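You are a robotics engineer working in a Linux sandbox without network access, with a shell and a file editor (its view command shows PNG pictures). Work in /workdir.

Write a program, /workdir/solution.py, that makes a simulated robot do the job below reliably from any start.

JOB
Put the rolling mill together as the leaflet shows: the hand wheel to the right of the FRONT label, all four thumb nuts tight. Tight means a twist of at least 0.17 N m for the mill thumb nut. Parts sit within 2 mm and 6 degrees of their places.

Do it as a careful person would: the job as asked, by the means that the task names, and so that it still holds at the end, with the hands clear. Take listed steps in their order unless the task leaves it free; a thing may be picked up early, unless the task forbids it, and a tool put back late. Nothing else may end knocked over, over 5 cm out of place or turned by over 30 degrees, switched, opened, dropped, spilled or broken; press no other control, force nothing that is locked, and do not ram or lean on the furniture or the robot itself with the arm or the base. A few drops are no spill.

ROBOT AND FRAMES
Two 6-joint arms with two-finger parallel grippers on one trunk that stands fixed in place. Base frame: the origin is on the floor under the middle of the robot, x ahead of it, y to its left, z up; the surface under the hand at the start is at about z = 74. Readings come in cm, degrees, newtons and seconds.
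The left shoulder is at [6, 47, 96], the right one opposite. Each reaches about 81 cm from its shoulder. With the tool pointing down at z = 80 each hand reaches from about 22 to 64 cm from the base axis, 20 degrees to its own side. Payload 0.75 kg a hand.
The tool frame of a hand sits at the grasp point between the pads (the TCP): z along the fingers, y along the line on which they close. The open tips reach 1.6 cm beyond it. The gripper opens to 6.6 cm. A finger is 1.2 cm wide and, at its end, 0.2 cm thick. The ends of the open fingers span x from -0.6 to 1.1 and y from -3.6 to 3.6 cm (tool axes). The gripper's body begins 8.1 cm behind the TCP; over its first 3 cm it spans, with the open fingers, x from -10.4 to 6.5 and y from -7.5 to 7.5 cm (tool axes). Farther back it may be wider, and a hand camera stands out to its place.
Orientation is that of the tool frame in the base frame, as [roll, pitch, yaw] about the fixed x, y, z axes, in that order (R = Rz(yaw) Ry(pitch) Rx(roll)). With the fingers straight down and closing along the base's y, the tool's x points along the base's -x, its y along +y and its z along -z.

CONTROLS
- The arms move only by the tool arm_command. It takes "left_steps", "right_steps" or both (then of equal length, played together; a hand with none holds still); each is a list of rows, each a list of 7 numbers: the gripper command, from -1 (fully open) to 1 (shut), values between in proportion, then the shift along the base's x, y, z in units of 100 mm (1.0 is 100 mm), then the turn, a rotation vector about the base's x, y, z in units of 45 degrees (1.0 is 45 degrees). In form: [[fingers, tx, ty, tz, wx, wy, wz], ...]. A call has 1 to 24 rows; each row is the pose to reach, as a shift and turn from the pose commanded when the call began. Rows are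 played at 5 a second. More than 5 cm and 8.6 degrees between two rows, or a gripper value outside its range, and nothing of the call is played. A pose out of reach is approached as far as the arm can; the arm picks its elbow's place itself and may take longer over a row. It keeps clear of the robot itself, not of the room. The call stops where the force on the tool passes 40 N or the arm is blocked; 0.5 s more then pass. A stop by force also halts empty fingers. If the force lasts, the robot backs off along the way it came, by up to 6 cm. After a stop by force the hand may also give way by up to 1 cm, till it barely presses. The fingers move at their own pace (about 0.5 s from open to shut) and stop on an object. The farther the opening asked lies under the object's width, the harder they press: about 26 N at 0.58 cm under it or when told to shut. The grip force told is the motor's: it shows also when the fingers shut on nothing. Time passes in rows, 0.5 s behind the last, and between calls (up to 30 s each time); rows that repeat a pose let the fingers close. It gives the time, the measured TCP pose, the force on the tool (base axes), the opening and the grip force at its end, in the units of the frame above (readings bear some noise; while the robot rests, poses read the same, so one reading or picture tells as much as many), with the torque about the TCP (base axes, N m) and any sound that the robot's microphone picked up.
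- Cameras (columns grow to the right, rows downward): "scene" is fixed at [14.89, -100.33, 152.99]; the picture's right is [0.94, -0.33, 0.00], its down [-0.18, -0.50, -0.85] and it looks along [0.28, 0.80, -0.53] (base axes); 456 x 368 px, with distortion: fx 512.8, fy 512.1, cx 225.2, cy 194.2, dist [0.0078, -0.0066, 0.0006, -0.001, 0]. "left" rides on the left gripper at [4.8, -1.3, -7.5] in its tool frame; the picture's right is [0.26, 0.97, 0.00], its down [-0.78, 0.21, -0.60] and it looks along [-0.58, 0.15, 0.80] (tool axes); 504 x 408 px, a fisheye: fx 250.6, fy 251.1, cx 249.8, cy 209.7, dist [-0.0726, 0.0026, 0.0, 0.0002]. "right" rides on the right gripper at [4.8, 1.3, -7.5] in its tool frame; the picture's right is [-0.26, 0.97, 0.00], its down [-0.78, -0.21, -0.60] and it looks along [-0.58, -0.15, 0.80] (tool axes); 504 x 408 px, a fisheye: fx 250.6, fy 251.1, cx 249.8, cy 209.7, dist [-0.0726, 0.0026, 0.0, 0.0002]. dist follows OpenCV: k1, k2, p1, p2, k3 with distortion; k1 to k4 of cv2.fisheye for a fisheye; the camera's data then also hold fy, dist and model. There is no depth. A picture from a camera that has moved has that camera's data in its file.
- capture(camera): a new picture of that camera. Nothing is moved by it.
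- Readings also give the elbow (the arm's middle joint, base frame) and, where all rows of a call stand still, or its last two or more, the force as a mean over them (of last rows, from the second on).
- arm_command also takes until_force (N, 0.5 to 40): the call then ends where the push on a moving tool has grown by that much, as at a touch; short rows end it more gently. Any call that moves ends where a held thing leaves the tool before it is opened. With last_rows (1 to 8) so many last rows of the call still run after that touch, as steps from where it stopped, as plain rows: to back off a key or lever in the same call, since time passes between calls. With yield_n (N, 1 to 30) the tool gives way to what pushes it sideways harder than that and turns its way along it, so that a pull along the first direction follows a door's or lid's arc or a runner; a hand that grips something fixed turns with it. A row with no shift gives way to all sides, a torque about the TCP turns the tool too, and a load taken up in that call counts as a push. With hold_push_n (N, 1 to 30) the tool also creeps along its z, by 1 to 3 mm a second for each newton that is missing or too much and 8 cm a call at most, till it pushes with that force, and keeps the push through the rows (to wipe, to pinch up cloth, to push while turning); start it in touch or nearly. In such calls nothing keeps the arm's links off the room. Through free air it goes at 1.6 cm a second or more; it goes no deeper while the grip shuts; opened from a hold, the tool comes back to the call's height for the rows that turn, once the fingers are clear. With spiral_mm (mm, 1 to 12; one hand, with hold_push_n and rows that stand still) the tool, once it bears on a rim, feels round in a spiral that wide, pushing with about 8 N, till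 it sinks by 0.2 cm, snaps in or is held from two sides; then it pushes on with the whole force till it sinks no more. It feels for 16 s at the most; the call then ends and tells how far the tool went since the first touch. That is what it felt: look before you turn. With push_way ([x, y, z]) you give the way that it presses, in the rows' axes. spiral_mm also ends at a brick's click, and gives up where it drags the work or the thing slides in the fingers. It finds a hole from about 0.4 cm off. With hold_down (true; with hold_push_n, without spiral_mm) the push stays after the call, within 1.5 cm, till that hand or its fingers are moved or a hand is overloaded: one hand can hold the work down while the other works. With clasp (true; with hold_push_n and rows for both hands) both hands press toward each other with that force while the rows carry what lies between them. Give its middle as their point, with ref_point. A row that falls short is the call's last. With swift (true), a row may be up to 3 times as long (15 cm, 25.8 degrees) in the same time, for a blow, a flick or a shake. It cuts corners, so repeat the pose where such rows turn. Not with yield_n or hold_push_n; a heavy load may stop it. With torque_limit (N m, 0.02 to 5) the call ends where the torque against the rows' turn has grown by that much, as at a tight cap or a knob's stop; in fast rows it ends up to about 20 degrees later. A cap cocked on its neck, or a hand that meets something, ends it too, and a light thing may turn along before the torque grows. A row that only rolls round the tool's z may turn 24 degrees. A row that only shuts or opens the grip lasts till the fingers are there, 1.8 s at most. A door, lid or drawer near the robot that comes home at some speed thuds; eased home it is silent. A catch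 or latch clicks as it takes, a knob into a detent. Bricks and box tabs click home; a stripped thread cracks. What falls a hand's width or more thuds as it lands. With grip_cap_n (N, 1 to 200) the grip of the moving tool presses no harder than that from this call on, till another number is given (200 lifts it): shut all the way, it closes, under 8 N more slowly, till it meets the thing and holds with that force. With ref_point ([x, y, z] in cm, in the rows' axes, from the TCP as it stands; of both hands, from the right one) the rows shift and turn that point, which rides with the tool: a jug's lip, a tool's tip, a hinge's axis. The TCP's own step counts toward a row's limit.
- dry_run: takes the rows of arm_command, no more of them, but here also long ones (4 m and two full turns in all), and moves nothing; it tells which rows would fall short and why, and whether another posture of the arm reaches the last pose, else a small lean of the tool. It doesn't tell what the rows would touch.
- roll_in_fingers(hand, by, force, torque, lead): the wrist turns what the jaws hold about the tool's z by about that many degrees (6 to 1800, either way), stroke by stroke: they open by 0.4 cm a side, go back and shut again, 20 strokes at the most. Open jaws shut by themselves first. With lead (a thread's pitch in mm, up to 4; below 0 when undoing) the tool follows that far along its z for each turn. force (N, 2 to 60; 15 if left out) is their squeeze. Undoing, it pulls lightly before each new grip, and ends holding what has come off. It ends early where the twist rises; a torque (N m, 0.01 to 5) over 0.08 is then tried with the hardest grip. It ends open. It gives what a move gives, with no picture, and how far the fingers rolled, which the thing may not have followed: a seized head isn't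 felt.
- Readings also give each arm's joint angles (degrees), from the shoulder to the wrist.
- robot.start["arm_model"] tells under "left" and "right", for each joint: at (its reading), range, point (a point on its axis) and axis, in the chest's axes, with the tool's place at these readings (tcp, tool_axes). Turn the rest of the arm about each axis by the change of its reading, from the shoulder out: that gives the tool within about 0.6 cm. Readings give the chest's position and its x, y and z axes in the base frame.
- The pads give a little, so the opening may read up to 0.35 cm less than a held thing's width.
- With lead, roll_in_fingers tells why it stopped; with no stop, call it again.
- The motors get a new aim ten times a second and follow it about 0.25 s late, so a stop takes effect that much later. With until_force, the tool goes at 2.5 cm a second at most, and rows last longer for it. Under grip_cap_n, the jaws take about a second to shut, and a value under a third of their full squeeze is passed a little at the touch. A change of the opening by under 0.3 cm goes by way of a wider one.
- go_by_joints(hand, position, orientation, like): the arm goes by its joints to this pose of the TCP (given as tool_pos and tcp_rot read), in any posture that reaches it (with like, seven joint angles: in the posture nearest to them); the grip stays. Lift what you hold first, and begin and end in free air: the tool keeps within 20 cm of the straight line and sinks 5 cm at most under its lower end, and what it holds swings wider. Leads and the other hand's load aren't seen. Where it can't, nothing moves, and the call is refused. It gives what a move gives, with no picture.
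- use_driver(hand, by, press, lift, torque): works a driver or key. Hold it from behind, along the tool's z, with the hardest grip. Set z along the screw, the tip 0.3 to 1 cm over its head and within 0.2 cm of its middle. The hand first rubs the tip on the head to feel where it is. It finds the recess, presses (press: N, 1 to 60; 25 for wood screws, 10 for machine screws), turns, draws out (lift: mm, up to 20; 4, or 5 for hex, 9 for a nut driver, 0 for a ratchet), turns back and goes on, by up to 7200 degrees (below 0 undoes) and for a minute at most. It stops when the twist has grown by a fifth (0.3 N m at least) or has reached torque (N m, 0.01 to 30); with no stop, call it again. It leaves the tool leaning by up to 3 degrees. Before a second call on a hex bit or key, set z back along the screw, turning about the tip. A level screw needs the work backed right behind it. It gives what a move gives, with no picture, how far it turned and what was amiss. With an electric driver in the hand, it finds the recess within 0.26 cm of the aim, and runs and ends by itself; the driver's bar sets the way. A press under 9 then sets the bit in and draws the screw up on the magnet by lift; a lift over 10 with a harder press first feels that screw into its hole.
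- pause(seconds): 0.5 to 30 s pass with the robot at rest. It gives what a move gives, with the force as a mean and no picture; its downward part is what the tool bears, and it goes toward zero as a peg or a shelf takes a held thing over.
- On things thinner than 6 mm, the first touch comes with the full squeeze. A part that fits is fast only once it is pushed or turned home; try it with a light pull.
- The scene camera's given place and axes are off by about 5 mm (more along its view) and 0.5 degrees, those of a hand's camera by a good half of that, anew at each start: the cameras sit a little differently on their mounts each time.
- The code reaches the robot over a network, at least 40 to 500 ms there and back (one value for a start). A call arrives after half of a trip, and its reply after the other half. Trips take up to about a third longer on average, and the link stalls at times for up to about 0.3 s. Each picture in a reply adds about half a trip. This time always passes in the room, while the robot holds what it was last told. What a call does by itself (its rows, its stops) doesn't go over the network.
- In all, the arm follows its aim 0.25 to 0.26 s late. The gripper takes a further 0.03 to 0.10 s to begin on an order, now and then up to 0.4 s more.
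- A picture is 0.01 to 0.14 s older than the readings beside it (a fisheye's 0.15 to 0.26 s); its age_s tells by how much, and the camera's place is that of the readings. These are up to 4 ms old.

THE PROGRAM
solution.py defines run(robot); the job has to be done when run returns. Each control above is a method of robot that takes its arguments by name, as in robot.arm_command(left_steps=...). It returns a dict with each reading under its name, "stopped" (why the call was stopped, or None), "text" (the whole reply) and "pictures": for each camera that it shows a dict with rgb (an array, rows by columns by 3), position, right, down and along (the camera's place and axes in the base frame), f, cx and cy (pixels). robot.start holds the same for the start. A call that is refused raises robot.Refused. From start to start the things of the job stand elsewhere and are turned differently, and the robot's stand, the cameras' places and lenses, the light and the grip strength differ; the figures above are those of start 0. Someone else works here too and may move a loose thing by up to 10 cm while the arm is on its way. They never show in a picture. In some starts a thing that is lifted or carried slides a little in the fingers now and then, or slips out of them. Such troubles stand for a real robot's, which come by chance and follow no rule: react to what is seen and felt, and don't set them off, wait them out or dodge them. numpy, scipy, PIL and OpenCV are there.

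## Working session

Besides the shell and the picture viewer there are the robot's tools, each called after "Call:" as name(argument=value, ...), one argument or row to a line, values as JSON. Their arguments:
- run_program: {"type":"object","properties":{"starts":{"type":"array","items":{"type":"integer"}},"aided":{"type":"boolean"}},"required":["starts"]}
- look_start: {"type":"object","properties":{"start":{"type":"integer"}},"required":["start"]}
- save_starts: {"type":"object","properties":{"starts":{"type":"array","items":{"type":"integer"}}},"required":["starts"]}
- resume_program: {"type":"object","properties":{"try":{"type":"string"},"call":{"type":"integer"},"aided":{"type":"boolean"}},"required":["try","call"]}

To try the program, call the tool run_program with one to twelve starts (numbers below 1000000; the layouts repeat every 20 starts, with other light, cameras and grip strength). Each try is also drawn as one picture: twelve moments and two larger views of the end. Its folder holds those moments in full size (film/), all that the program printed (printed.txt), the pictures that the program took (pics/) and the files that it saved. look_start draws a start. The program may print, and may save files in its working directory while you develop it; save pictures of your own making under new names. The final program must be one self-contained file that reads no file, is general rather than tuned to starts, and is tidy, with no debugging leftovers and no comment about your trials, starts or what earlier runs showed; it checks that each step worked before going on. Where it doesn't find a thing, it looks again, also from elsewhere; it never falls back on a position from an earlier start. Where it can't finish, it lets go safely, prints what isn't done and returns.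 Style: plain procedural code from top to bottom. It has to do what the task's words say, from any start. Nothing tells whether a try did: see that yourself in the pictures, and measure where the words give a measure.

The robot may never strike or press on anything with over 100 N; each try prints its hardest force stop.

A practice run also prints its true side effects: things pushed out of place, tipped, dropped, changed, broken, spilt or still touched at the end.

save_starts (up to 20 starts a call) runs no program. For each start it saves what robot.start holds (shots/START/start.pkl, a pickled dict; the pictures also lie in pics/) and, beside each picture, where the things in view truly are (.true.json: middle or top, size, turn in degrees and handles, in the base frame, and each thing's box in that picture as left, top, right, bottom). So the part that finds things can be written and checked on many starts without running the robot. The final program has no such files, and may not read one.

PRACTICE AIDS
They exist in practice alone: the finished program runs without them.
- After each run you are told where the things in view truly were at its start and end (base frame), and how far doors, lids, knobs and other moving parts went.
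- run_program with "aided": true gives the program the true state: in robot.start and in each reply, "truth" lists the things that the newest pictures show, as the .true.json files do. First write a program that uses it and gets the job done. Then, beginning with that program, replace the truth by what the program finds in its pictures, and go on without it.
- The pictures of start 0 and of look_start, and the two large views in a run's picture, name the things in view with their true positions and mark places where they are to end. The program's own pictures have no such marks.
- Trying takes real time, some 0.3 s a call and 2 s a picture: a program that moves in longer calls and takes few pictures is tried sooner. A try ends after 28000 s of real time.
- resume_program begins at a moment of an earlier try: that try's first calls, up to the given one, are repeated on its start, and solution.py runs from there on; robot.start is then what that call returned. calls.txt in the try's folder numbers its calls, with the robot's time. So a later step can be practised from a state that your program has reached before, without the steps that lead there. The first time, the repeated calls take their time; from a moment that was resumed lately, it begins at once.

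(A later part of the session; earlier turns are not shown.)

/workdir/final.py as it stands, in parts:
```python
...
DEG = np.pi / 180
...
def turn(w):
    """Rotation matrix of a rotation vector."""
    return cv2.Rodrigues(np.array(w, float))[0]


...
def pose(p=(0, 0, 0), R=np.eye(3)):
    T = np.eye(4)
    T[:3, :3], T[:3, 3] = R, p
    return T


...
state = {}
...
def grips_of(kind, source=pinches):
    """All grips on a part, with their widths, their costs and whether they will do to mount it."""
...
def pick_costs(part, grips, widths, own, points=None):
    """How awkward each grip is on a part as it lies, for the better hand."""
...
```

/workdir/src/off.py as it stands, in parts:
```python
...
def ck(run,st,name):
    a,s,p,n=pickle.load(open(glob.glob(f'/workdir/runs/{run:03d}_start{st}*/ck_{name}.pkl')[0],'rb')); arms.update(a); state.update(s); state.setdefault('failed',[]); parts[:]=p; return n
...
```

View /workdir/v/a.png

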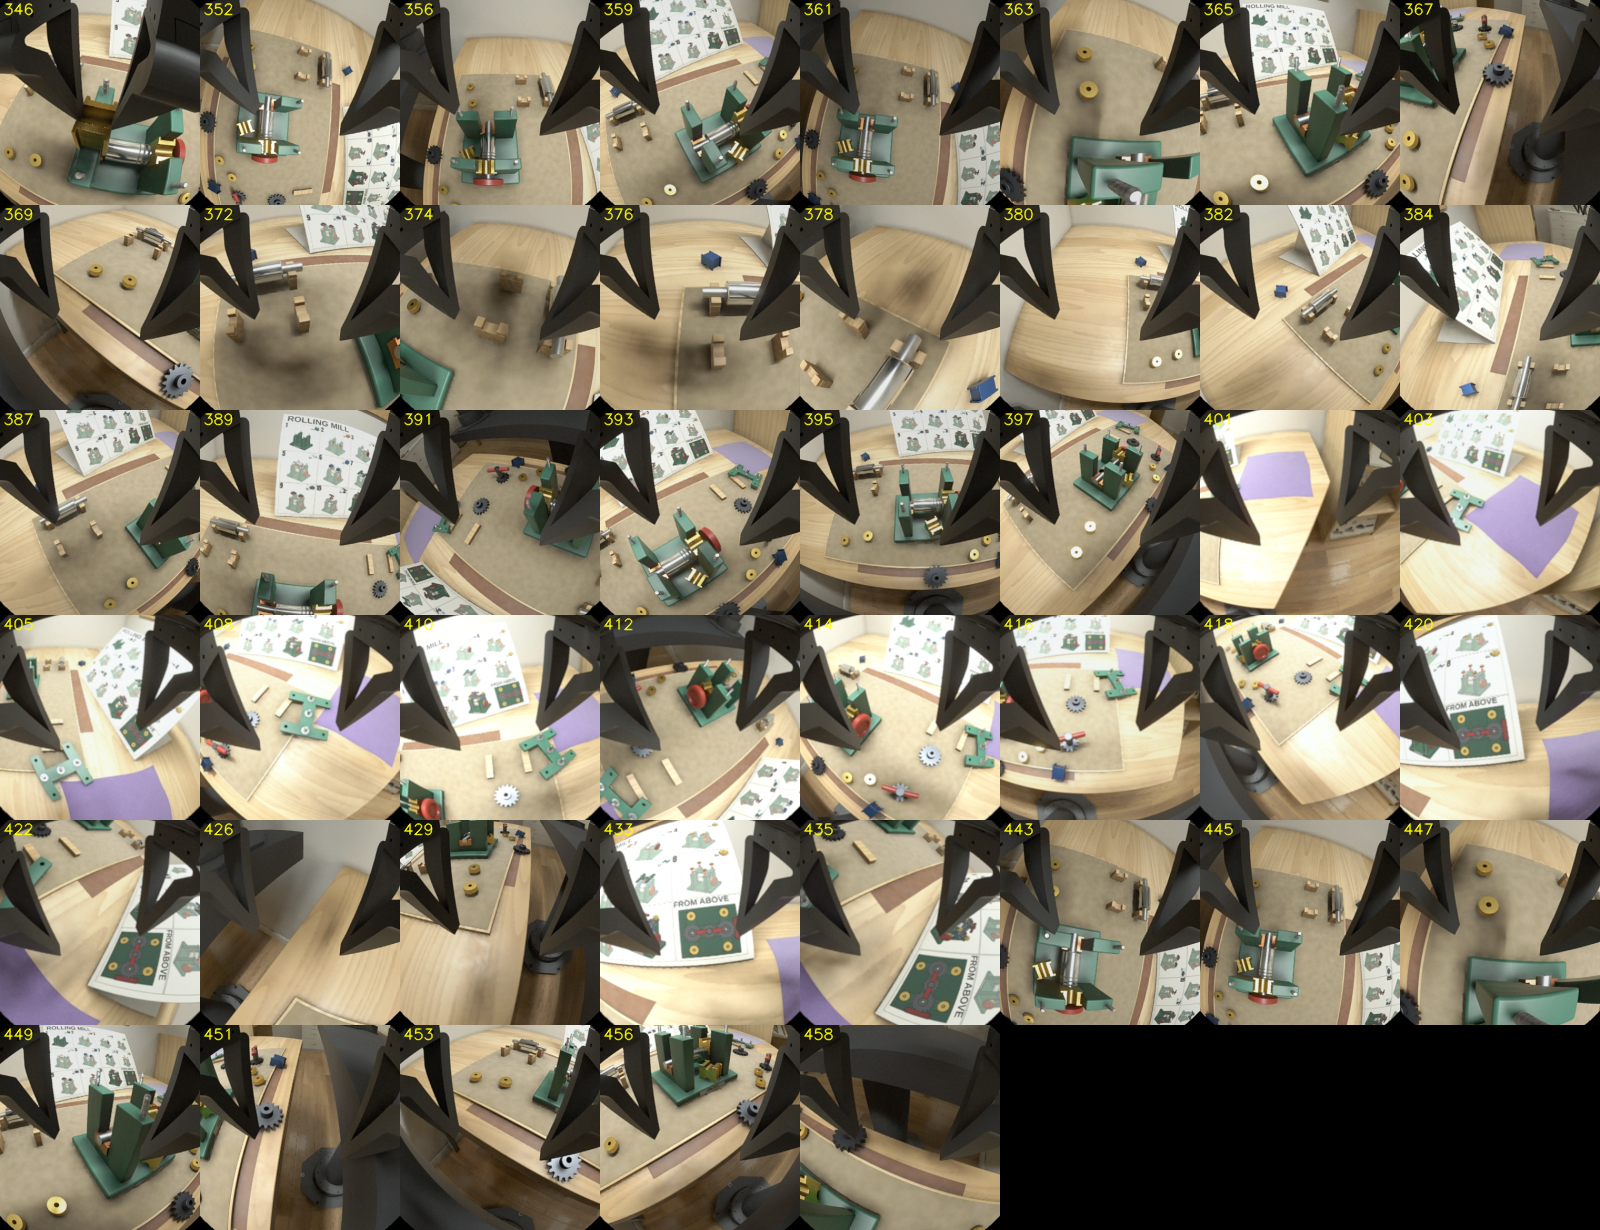

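View /workdir/runs/051_start402/film.png

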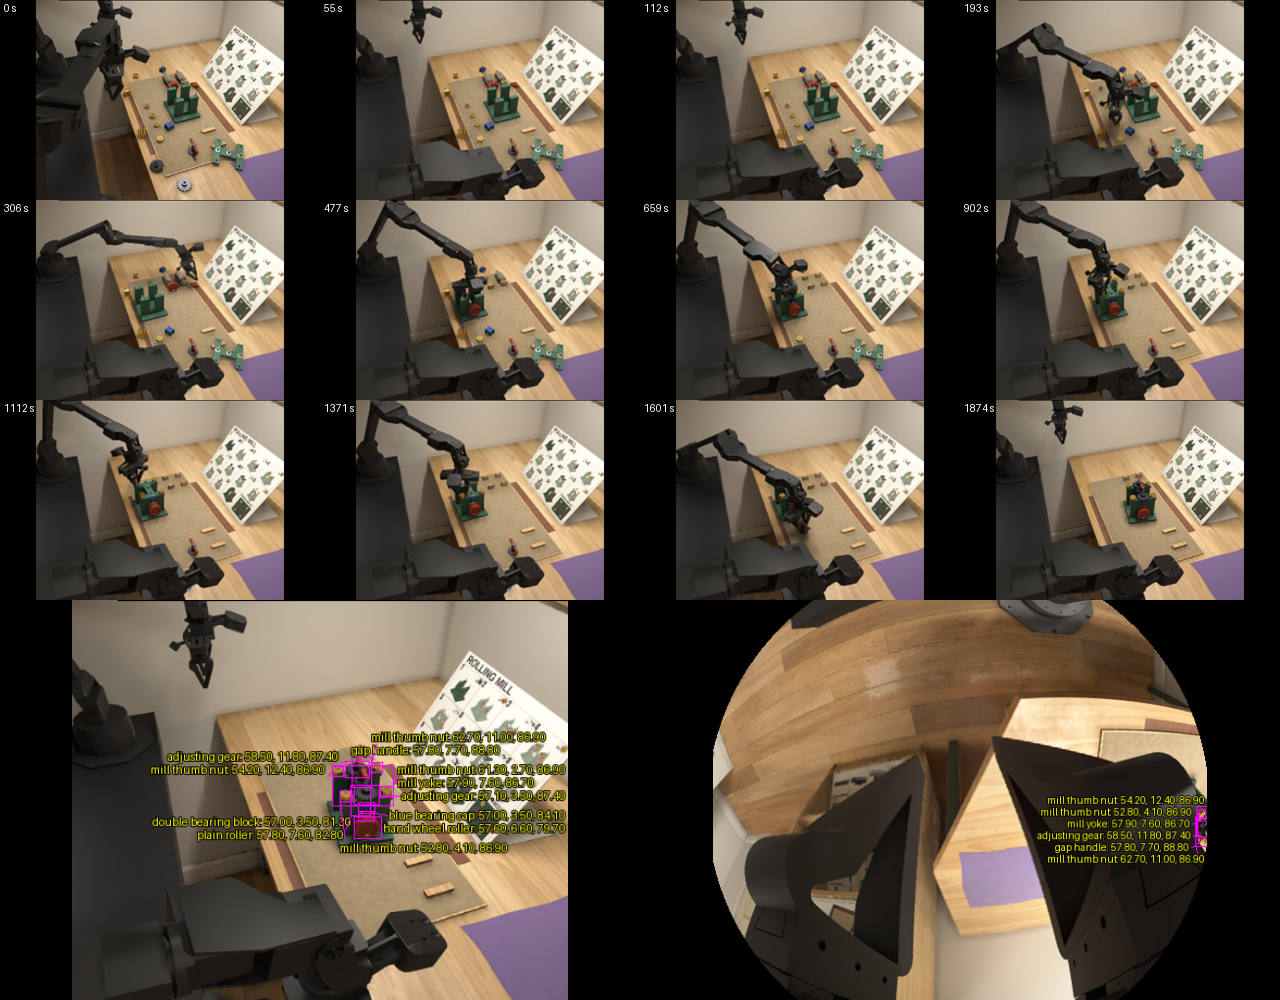

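```bash
cd /workdir/src; export OMP_NUM_THREADS=1 OPENBLAS_NUM_THREADS=1; cat > t62.py <<'E'
from off import *
import dev
rng=np.random.default_rng(0)
for name,kind,z in((5,'double',2.75),(2,'bronze',2.0),(8,'cap',2.4),(12,'nut',1.9)):
  ck(45,232,name); state['tries']=0; W=state['work']
  p=next(p for p in parts if p['kind']==kind and p['seat'] is None)
  cases=[(-4.14,-1.06,24)]+[(rng.uniform(3.2,5.6)*rng.choice([-1,1]),rng.uniform(-1.2,1.2),rng.uniform(0,180)) for _ in range(7)]
  out=[]
  for x,y,a in cases:
    p['pose']=W@pose((x,y,z),turn(Z*a*DEG)); r=[]
    for src in (pinches,rough_pinches):
        g,w,c,e=grips_of(kind,src); r.append(round(float(pick_costs(p,g,w,c).min()),1))
    out.append((round(x,1),round(y,1),round(a),r))
  print(kind,out)
E
time python3 t62.py | sed 's/np.float64//g'; grep -v '# dev' p8_find.py | sed -n 1,262p
```

```text
double [(-4.1, -1.1, 24, [inf, inf]), ((4.7), -1.1, 3, [inf, 5.1]), ((-5.2), 1.0, 109, [4.2, 4.5]), ((5.0), 1.0, 147, [inf, 4.4]), ((3.2), 0.9, 6, [inf, inf]), ((5.0), 0.9, 97, [inf, 4.0]), ((-3.9), -0.2, 5, [inf, inf]), ((-3.5), 0.4, 111, [inf, inf])]
bronze [(-4.1, -1.1, 24, [inf, 6.0]), ((4.1), 1.2, 177, [inf, inf]), ((4.8), 0.5, 70, [inf, inf]), ((3.5), 0.5, 95, [inf, inf]), ((-3.9), 0.9, 168, [inf, inf]), ((-4.1), 0.2, 58, [inf, 6.4]), ((4.6), -0.3, 160, [inf, inf]), ((-3.7), 0.3, 15, [inf, inf])]
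cap [(-4.1, -1.1, 24, [inf, inf]), ((-5.2), -0.6, 158, [inf, 4.1]), ((3.3), -0.4, 27, [inf, inf]), ((4.3), -0.6, 9, [inf, inf]), ((4.2), -0.7, 16, [inf, inf]), ((4.6), 0.4, 36, [inf, inf]), ((-5.5), -0.3, 19, [inf, 5.2]), ((4.7), -0.1, 172, [inf, inf])]
nut [(-4.1, -1.1, 24, [inf, 6.4]), ((4.4), -0.2, 112, [inf, inf]), ((5.6), -0.1, 136, [inf, inf]), ((4.4), 0.1, 141, [inf, inf]), ((-4.2), 0.5, 168, [4.9, 5.5]), ((3.5), 0.5, 167, [inf, inf]), ((5.5), 0.9, 177, [inf, inf]), ((-5.5), -0.8, 175, [2.0, 3.9])]


# ---------------------------------------------------------------- finding the parts

COUNTS = {'wheel': 1, 'yoke': 1, 'handle': 1, 'gear': 2, 'cap': 2, 'bronze': 2, 'nut': 4, 'double': 2, 'roller': 1}
# For each kind: its telltale paint, the height over the table and the spread at which that shows, and where on it.
SIGNS = {'frame': (GREEN, 2.0, 4.0, 0), 'wheel': (RED, 4.0, 1.0, -7), 'roller': (STEEL, 4.0, 2.0, 0),
         'yoke': (GREEN, 2.0, 3.5, 0), 'handle': (RED, 4.0, 1.8, 0), 'gear': (IRON, 1.5, 1.5, 0),
         'cap': (BLUE, 2.0, 1.0, 0), 'bronze': (BRONZE, 1.4, 1.0, 0), 'double': (BRASS, 2.0, 1.0, 0),
         'nut': (BRASS, 1.6, 0.8, 0)}
# The turn about its upright axis, in degrees, after which a part looks the same again.
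PERIODS = {'frame': 180, 'wheel': 360, 'roller': 180, 'yoke': 180, 'handle': 180, 'gear': 22.5, 'cap': 180,
           'bronze': 180, 'double': 180, 'nut': 15}
BLOCKS = ('bronze', 'double', 'cap')
ROLLERS = ('wheel', 'roller')
# The turns, in degrees, after which a part that falls over comes to rest.
FALLS = {'bronze': (90 * X, 90 * Y, 180 * X), 'cap': (90 * X, 90 * Y, 180 * X), 'double': (90 * X, 90 * Y),
         'nut': (48 * X, 90 * X, 180 * X), 'gear': (90 * X, 144 * X, 180 * X), 'handle': (107 * X, 70 * Y)}
BENCH = np.stack(np.meshgrid(np.arange(20, 80, 0.4), np.arange(-50, 66, 0.4), indexing='ij'), -1)


def shown(view, points, others=()):
    """Pixels of points in a view, and how well it shows them: not at all if hidden, the better the nearer."""
    seen = apply(inv(camera_of(view)), points)
    pixels = project(view['lens'], seen)
    column, row = np.clip(pixels.round().astype(int), 0, np.array(view['clear'].shape[::-1]) - 1).T
    worth = view['clear'][row, column] * (length(seen) < 48) * np.minimum(22 / length(seen), 1.5) ** 3
    worth[worth > 0] *= ~hidden(seen[worth > 0], view['fingers'] + screens_in(view, others))
    return pixels, worth


def uncovered(view, things):
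    """A mask of the pixels that show none of some things."""
    mask = np.ones(view['clear'].shape, np.uint8)
    for thing in things:
        pixels = project(view['lens'], apply(inv(camera_of(view)) @ thing['pose'], 1.15 * SHAPES[thing['kind']]['corners']))
        cv2.fillConvexPoly(mask, cv2.convexHull(pixels.round().astype(np.int32)), 0)
    return mask


def spots_of(views, kind, others):
    """Places on the bench where the views agree on a part's paint, the likeliest first."""
    paint, height, spread, _ = SIGNS[kind]
    points = np.insert(BENCH, 2, TABLE + height, 2)
    votes, total = 0, 0.15
    for view in views:
        if 'worth' not in view:
            coarse = np.insert(BENCH[1::3, 1::3], 2, TABLE + 2, 2)
            worth = shown(view, coarse.reshape(-1, 3), others[:1])[1].reshape(coarse.shape[:2])
            view['worth'] = cv2.resize(worth, BENCH.shape[1::-1])
        pixels = project(view['lens'], apply(inv(camera_of(view)), points))
        worth = view['worth'] * read_pixels(uncovered(view, others[1:]), pixels)
        votes, total = votes + worth * read_pixels(paint_map(view, paint, False), pixels), total + worth
    votes = votes / total / 255
    for other in others:
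        corners = (apply(other['pose'], 1.1 * SHAPES[other['kind']]['corners'])[:, :2] - BENCH[0, 0]) / 0.4
        cv2.fillConvexPoly(votes, cv2.convexHull(corners[:, ::-1].round().astype(np.int32)), 0)
    votes = cv2.GaussianBlur(votes, (0, 0), spread / 0.4)
    reach = np.minimum(*(length(BENCH - SHOULDER[hand][:2]) for hand in SIDE))
    peaks = (votes == cv2.dilate(votes, np.ones((11, 11)))) & (votes > 0.04) & (reach < 77)
    return points[peaks][np.argsort(-votes[peaks])]


def on_bench(spot):
    """Whether a spot is on the bench, which ends a little in front of the board."""
    return inside_board(spot) > -22 and apply(inv(state['home']), spot)[0] > BOARD_SPAN[0, 0] - 6.5


def resting(kind):
    """How a part rests on level ground: the hand wheel props up its end of the roller."""
    return turn(-7.9 * DEG * X * (kind == 'wheel'))


def stances(kind, fallen=False):
    """The ways in which a part may lie, as rotations."""
    step = 7.5 if kind in ('gear', 'roller') else 15
    leans = [np.eye(3)] + [resting(kind)] * (kind == 'wheel')
    leans += [turn((20 if kind in BLOCKS else 14) * DEG * w) for w in (X, -X, Y, -Y) if kind in FALLS]
    if not fallen:
        return [turn(Z * yaw * DEG) @ R for R in leans for yaw in np.arange(0, PERIODS[kind], step)]
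    return [turn(Z * yaw * DEG) @ turn(fall * DEG) for fall in FALLS[kind]
            for yaw in (np.arange(0, PERIODS[kind], step) if kind == 'double' or fall[0] == 180 else range(0, 360, 15))]


def refine_over(views, kind, T, slack, others):
    """Fits a part to several views in turn. Returns how well they bear it out, and its pose.

    Near views may disagree by many pixels, so the part is sought anew in each of them."""
    scores = []
    for view in views + views:
        camera, screens = camera_of(view), screens_in(view, others)
        seen = inv(camera) @ T
        near = length(seen[:3, 3]) < 25 and kind in FALLS
        starts = [seen, match(view, SHAPES[kind], seen, 0.6, screens)[1]] if near else [seen]
        reaches = (5, 3, 2) if near or len(scores) < len(views) else (2,)
        result = max((fit(view, SHAPES[kind], seen, slack, screens, reaches, start) for start in starts), key=lambda r: r['score'])
        T, slack = camera @ result['pose'], result['slack'] + slack_of(0.2 if near else 0.1, 0.5)
        scores.append(result['score'])
    return np.mean(scores[len(views):]), T


def recognise(views, kind, spot, rotations, others):
    """The best pose of a part at a spot, out of the given rotations, and its score."""
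    around = spot + 1.5 * SIGNS[kind][2] * np.array([X, -X, Y, -Y, 0 * Z])
    worth = [np.prod(shown(view, around, others)[1] + 0.02) for view in views]
    views = [views[k] for k in np.argsort(worth)[::-1][:3] if worth[k] >= 1e-4 * max(worth)]
    camera, screens, tries = camera_of(views[0]), screens_in(views[0], others), []
    radius = 3.5 if kind in ('roller', 'handle') else 0.5 + 0.6 * SIGNS[kind][2]
    cradled = length(apply(state['home'], CRADLES + SIGNS[kind][3] * Y) - spot).min() < 3 if kind in ROLLERS else False
    for R in rotations:
        height = SIGNS[kind][1] if cradled else 0.6 - (SHAPES[kind]['corners'] @ R[2]).min()
        guess = pose((*spot[:2], TABLE + height), R) @ pose(-SIGNS[kind][3] * Y)
        score, seen = match(views[0], SHAPES[kind], inv(camera) @ guess, radius, screens)
        ray = camera[:3, :3] @ seen[:3, 3]
        tries.append((score, pose(camera[:3, 3] + ray * (guess[2, 3] - camera[2, 3]) / ray[2], R)))
    tries = sorted(tries, key=lambda t: -t[0])[:2 + len(tries) // 20]
    return max((refine_over(views, kind, T, slack_of(0.6, 10), others) for _, T in tries), key=lambda t: t[0])


def grounded(kind, T):
    """The pose of a part that seems to be just over or under the ground, moved onto it. If it has nothing to lean on, level."""
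    points, up = apply(T, SHAPES[kind]['cloud']), T[:3, :3] @ np.round(0.53 * T[2, :3] * (Z if kind == 'handle' else 1))
    if kind in ROLLERS:
        return T
    if up.any() and min(abs(inside_board(points)).min(), cKDTree(obstacles()).query(points)[0].min()) > 1.0:
        T = pose(T[:3, 3], turn_onto(up, Z) @ T[:3, :3])
        points = apply(T, SHAPES[kind]['cloud'])
    gap = (points[:, 2] - np.where(inside_board(points) > 0.3, BOARD, TABLE)).min()
    return raised(T, -gap) if abs(gap) < 0.6 else T


def overlap(a, b):
    """Whether two parts would take up the same room."""
    return length((a['pose'] - b['pose'])[:3, 3]) < 1.8 * (a['kind'] == b['kind']) or any(
        nearest(apply(inv(p['pose']) @ q['pose'], SHAPES[q['kind']]['cloud']), SHAPES[p['kind']]['faces']) < -0.3
        for p, q in ((a, b), (b, a)))


def new_part(kind, T, seat=None):
    """A roller looks the same however it is rolled, so its x axis is taken to be level."""
    if kind in ROLLERS:
        T = T @ spun(np.arctan2(T[2, 0], T[2, 2]) * Y)
    return {'kind': kind, 'pose': T, 'seat': seat, 'hand': None}


def is_small(part):
    """Whether a part is loose and easily moved out of the way."""
    return part['seat'] is None and part['kind'] not in ('board', 'yoke', *ROLLERS)


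def forget(part):
    parts[:] = [other for other in parts if other is not part]


def identify(views, kind, spot, itself=None):
    """The score and pose of a part at a spot, upright or fallen over."""
    others = neighbours(spot, itself)
    score, T = recognise(views, kind, spot, stances(kind), others)
    if kind in BLOCKS and score < 0.55 or kind in FALLS and kind in state['last seen']:
        fallen_score, fallen = recognise(views, kind, spot, stances(kind, True), others)
        if fallen_score > score + 0.04 or apply(T, SHAPES[kind]['corners'])[:, 2].min() < TABLE - 1.5:
            return fallen_score - 0.04, fallen
    return score, T


def look_at(point, radius, views=()):
    """Takes a view of all within a radius of a point, from another side than the given views."""
    points, others, choices = obstacles(), neighbours(point), []
    around = point + radius * np.array([X, -X, Y, -Y, 0 * Z]) + Z
    hand = nearer_hand(point)
    fingers = faces_in(inv(arms[hand]['eye']), map(faces_of, finger_solids(OPEN)))
    inward = unit((SHOULDER[hand] - point) * [1, 1, 0])
    for back, rise, lean, spin in itertools.product((-3, 2, 7, 14), (4, 8, 13), (0, 20, 35), range(-120, 121, 40)):
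        T = hanging(hand, point + back * inward + (radius + rise) * Z, lean, spin)
        view = {**arms[hand], 'hand': hand, 'q': joints_at(hand, T), 'fingers': fingers}
        if within_limits(view['q']) and min(headroom(T), clearance(T, OPEN, points)[0]) > 2.0:
            apart = min([length((camera_of(view) - camera_of(other))[:3, 3]) for other in views] + [8])
            worth = shown(view, around, others)[1] * unit(apply(inv(camera_of(view)), around))[:, 2] ** 3
            choices.append((np.prod(worth + 0.01) ** 0.2 * (1 + apart) ** 2, T))
    if choices:
        park(OTHER[hand])
        arms[hand]['gap'] = OPEN
        travel(hand, max(choices, key=lambda choice: choice[0])[1])
    return look(hand)


def missing(kind):
    return COUNTS[kind] - sum(part['kind'] == kind for part in parts)


def has_room(part, score, views):
    """Whether a part that was just seen keeps clear of the known ones. Small ones in its way are looked at anew."""
    for other in neighbours(part['pose'][:3, 3]):
        if is_small(other) and overlap(part, other):
            other_score, T = recognise(views, other['kind'], other['pose'][:3, 3], [other['pose'][:3, :3]], parts[:1])
            if other_score < 0.45 * score:
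                state['last seen'][other['kind']] = other['pose']
                forget(other)
            elif other_score > 0.4:
                other['pose'] = T
    return not any(overlap(part, other) for other in neighbours(part['pose'][:3, 3]))


def find_parts(views, closer):
    """Adds the missing parts that the views show. With closer, the likeliest spots get a closer look."""
    for kind in filter(missing, COUNTS):
        known = [part for part in parts if part['kind'] != 'board']
        spots = [state['last seen'].get(kind, state['home'] @ pose(CRADLES[0]))[:3, 3]] * (kind == 'roller')
        spots = (spots + [spot for spot in spots_of(views, kind, known) if on_bench(spot)])[:missing(kind) + 4]
        if closer:
            spots = sorted(spots, key=lambda spot: -identify(views, kind, spot)[0])[:missing(kind) + 2]
        for spot in spots:
            if not missing(kind):
                break
            near = views
            if closer:
                near = [look_at(spot, 3)]
                near.append(look_at(spot, 3, near))
            score, T = identify(near, kind, spot)
            part = new_part(kind, grounded(kind, T))
            if score > (0.29 if kind == 'handle' else 0.33) - 0.01 * state['tries'] and has_room(part, score, near):
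                parts.append(part)


def spot_frame(views):
    """The pose of the frame, but for a half turn."""
    tries = [recognise([view], 'frame', spot, stances('frame'), ()) for spot in spots_of(views, 'frame', [])[:2]
             for view in sorted(views, key=lambda v: -np.count_nonzero(shown(v, SHAPES['frame']['cloud'] + spot)[1]))[:3]]
    score, T = max(tries, key=lambda t: t[0], default=(0, None))
    if score < 0.25:
        raise Trouble('the frame was not found')
    return pose((*T[:2, 3], BOARD), turn(Z * heading(T[:, 0])))


def facing(T, way):
    """A pose or its half turn, whichever has its x nearer to a direction."""
    return T if T[:3, 0] @ way > 0 else T @ spun(np.pi * Z)


def find_frame(views):
    """Finds the frame, and with its help the errors of the arms."""
    mill, sightings = spot_frame(views), []
    for view in sorted(views, key=lambda v: -shown(v, apply(mill, SHAPES['frame']['cloud']))[1].sum()):
        found = locate(view, 'frame', mill, slack_of(1.5, 4), 2.4)
        if found['score'] > 0.35 and found['count'] > 40:
            seen = inv(tool_at(view['hand'], view['q'])) @ found['pose']
            sightings.append((view['hand'], view['q'], seen, found['slack']))
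            mill = calibrate_arms(sightings, mill)
    if any(sum(sighting[0] == hand for sighting in sightings) < 3 for hand in SIDE):
        raise Trouble('the frame was not seen well enough')
    return mill


def colours_at(views, points, others):
    """The colours that the views show at points."""
    pairs = [shown(view, points, others) for view in views]
    return np.vstack([read_pixels(view['rgb'], pixels[None])[0][worth > 0] for view, (pixels, worth) in zip(views, pairs)])


def label_side(mill):
    """The frame's pose with the FRONT label, which is lighter than the paint beside it, at its front."""
    mill = facing(mill, X)
real	0m44.559s
user	0m39.996s
sys	0m4.420s
```

```bash
cd /workdir; cmp solution.py versions/v051.py && echo same as tested; grep -nE "open\(|pickle|truth|note\(|# dev|/workdir|import os|import sys|sleep" solution.py; grep -n "print(" solution.py; python3 - <<'E'
import ast,collections
t=ast.parse(open('/workdir/solution.py').read())
used=collections.Counter(n.id for n in ast.walk(t) if isinstance(n,ast.Name) and isinstance(n.ctx,ast.Load))
names=[n.name for n in t.body if isinstance(n,(ast.FunctionDef,ast.ClassDef))]+[m.id for n in t.body if isinstance(n,ast.Assign) for x in n.targets for m in ast.walk(x) if isinstance(m,ast.Name)]
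print('unused:',[n for n in names if not used[n]],'duplicates:',[n for n,c in collections.Counter(names).items() if c>1])
E
```

```text
same as tested
1399:def footprint(kind, T):
1417:            apart = cKDTree(footprint(other['kind'], other['pose'])).query(spots[:, :2])[0] - radius
1542:    base = footprint('frame', parts[0]['pose'])[SHAPES['frame']['cloud'][:, 2] < 0.3]
1549:    fixed = cKDTree(np.vstack([footprint(p['kind'], p['pose']) for p in parts if p['kind'] in ('board', *ROLLERS)]))
1906:                  and (cKDTree(ground).query(footprint(part['kind'], part['pose']))[0].min() < 1.1
1930:        if not clear_ground(footprint(kind, goal), state['work'], part):
2147:            print(f'Setback: {trouble}.')
2171:            print('Not done: ' + ', '.join(name for name, *_ in jobs[k:]) + '.')
2175:        print('The mill is assembled.')
unused: ['run'] duplicates: []
```

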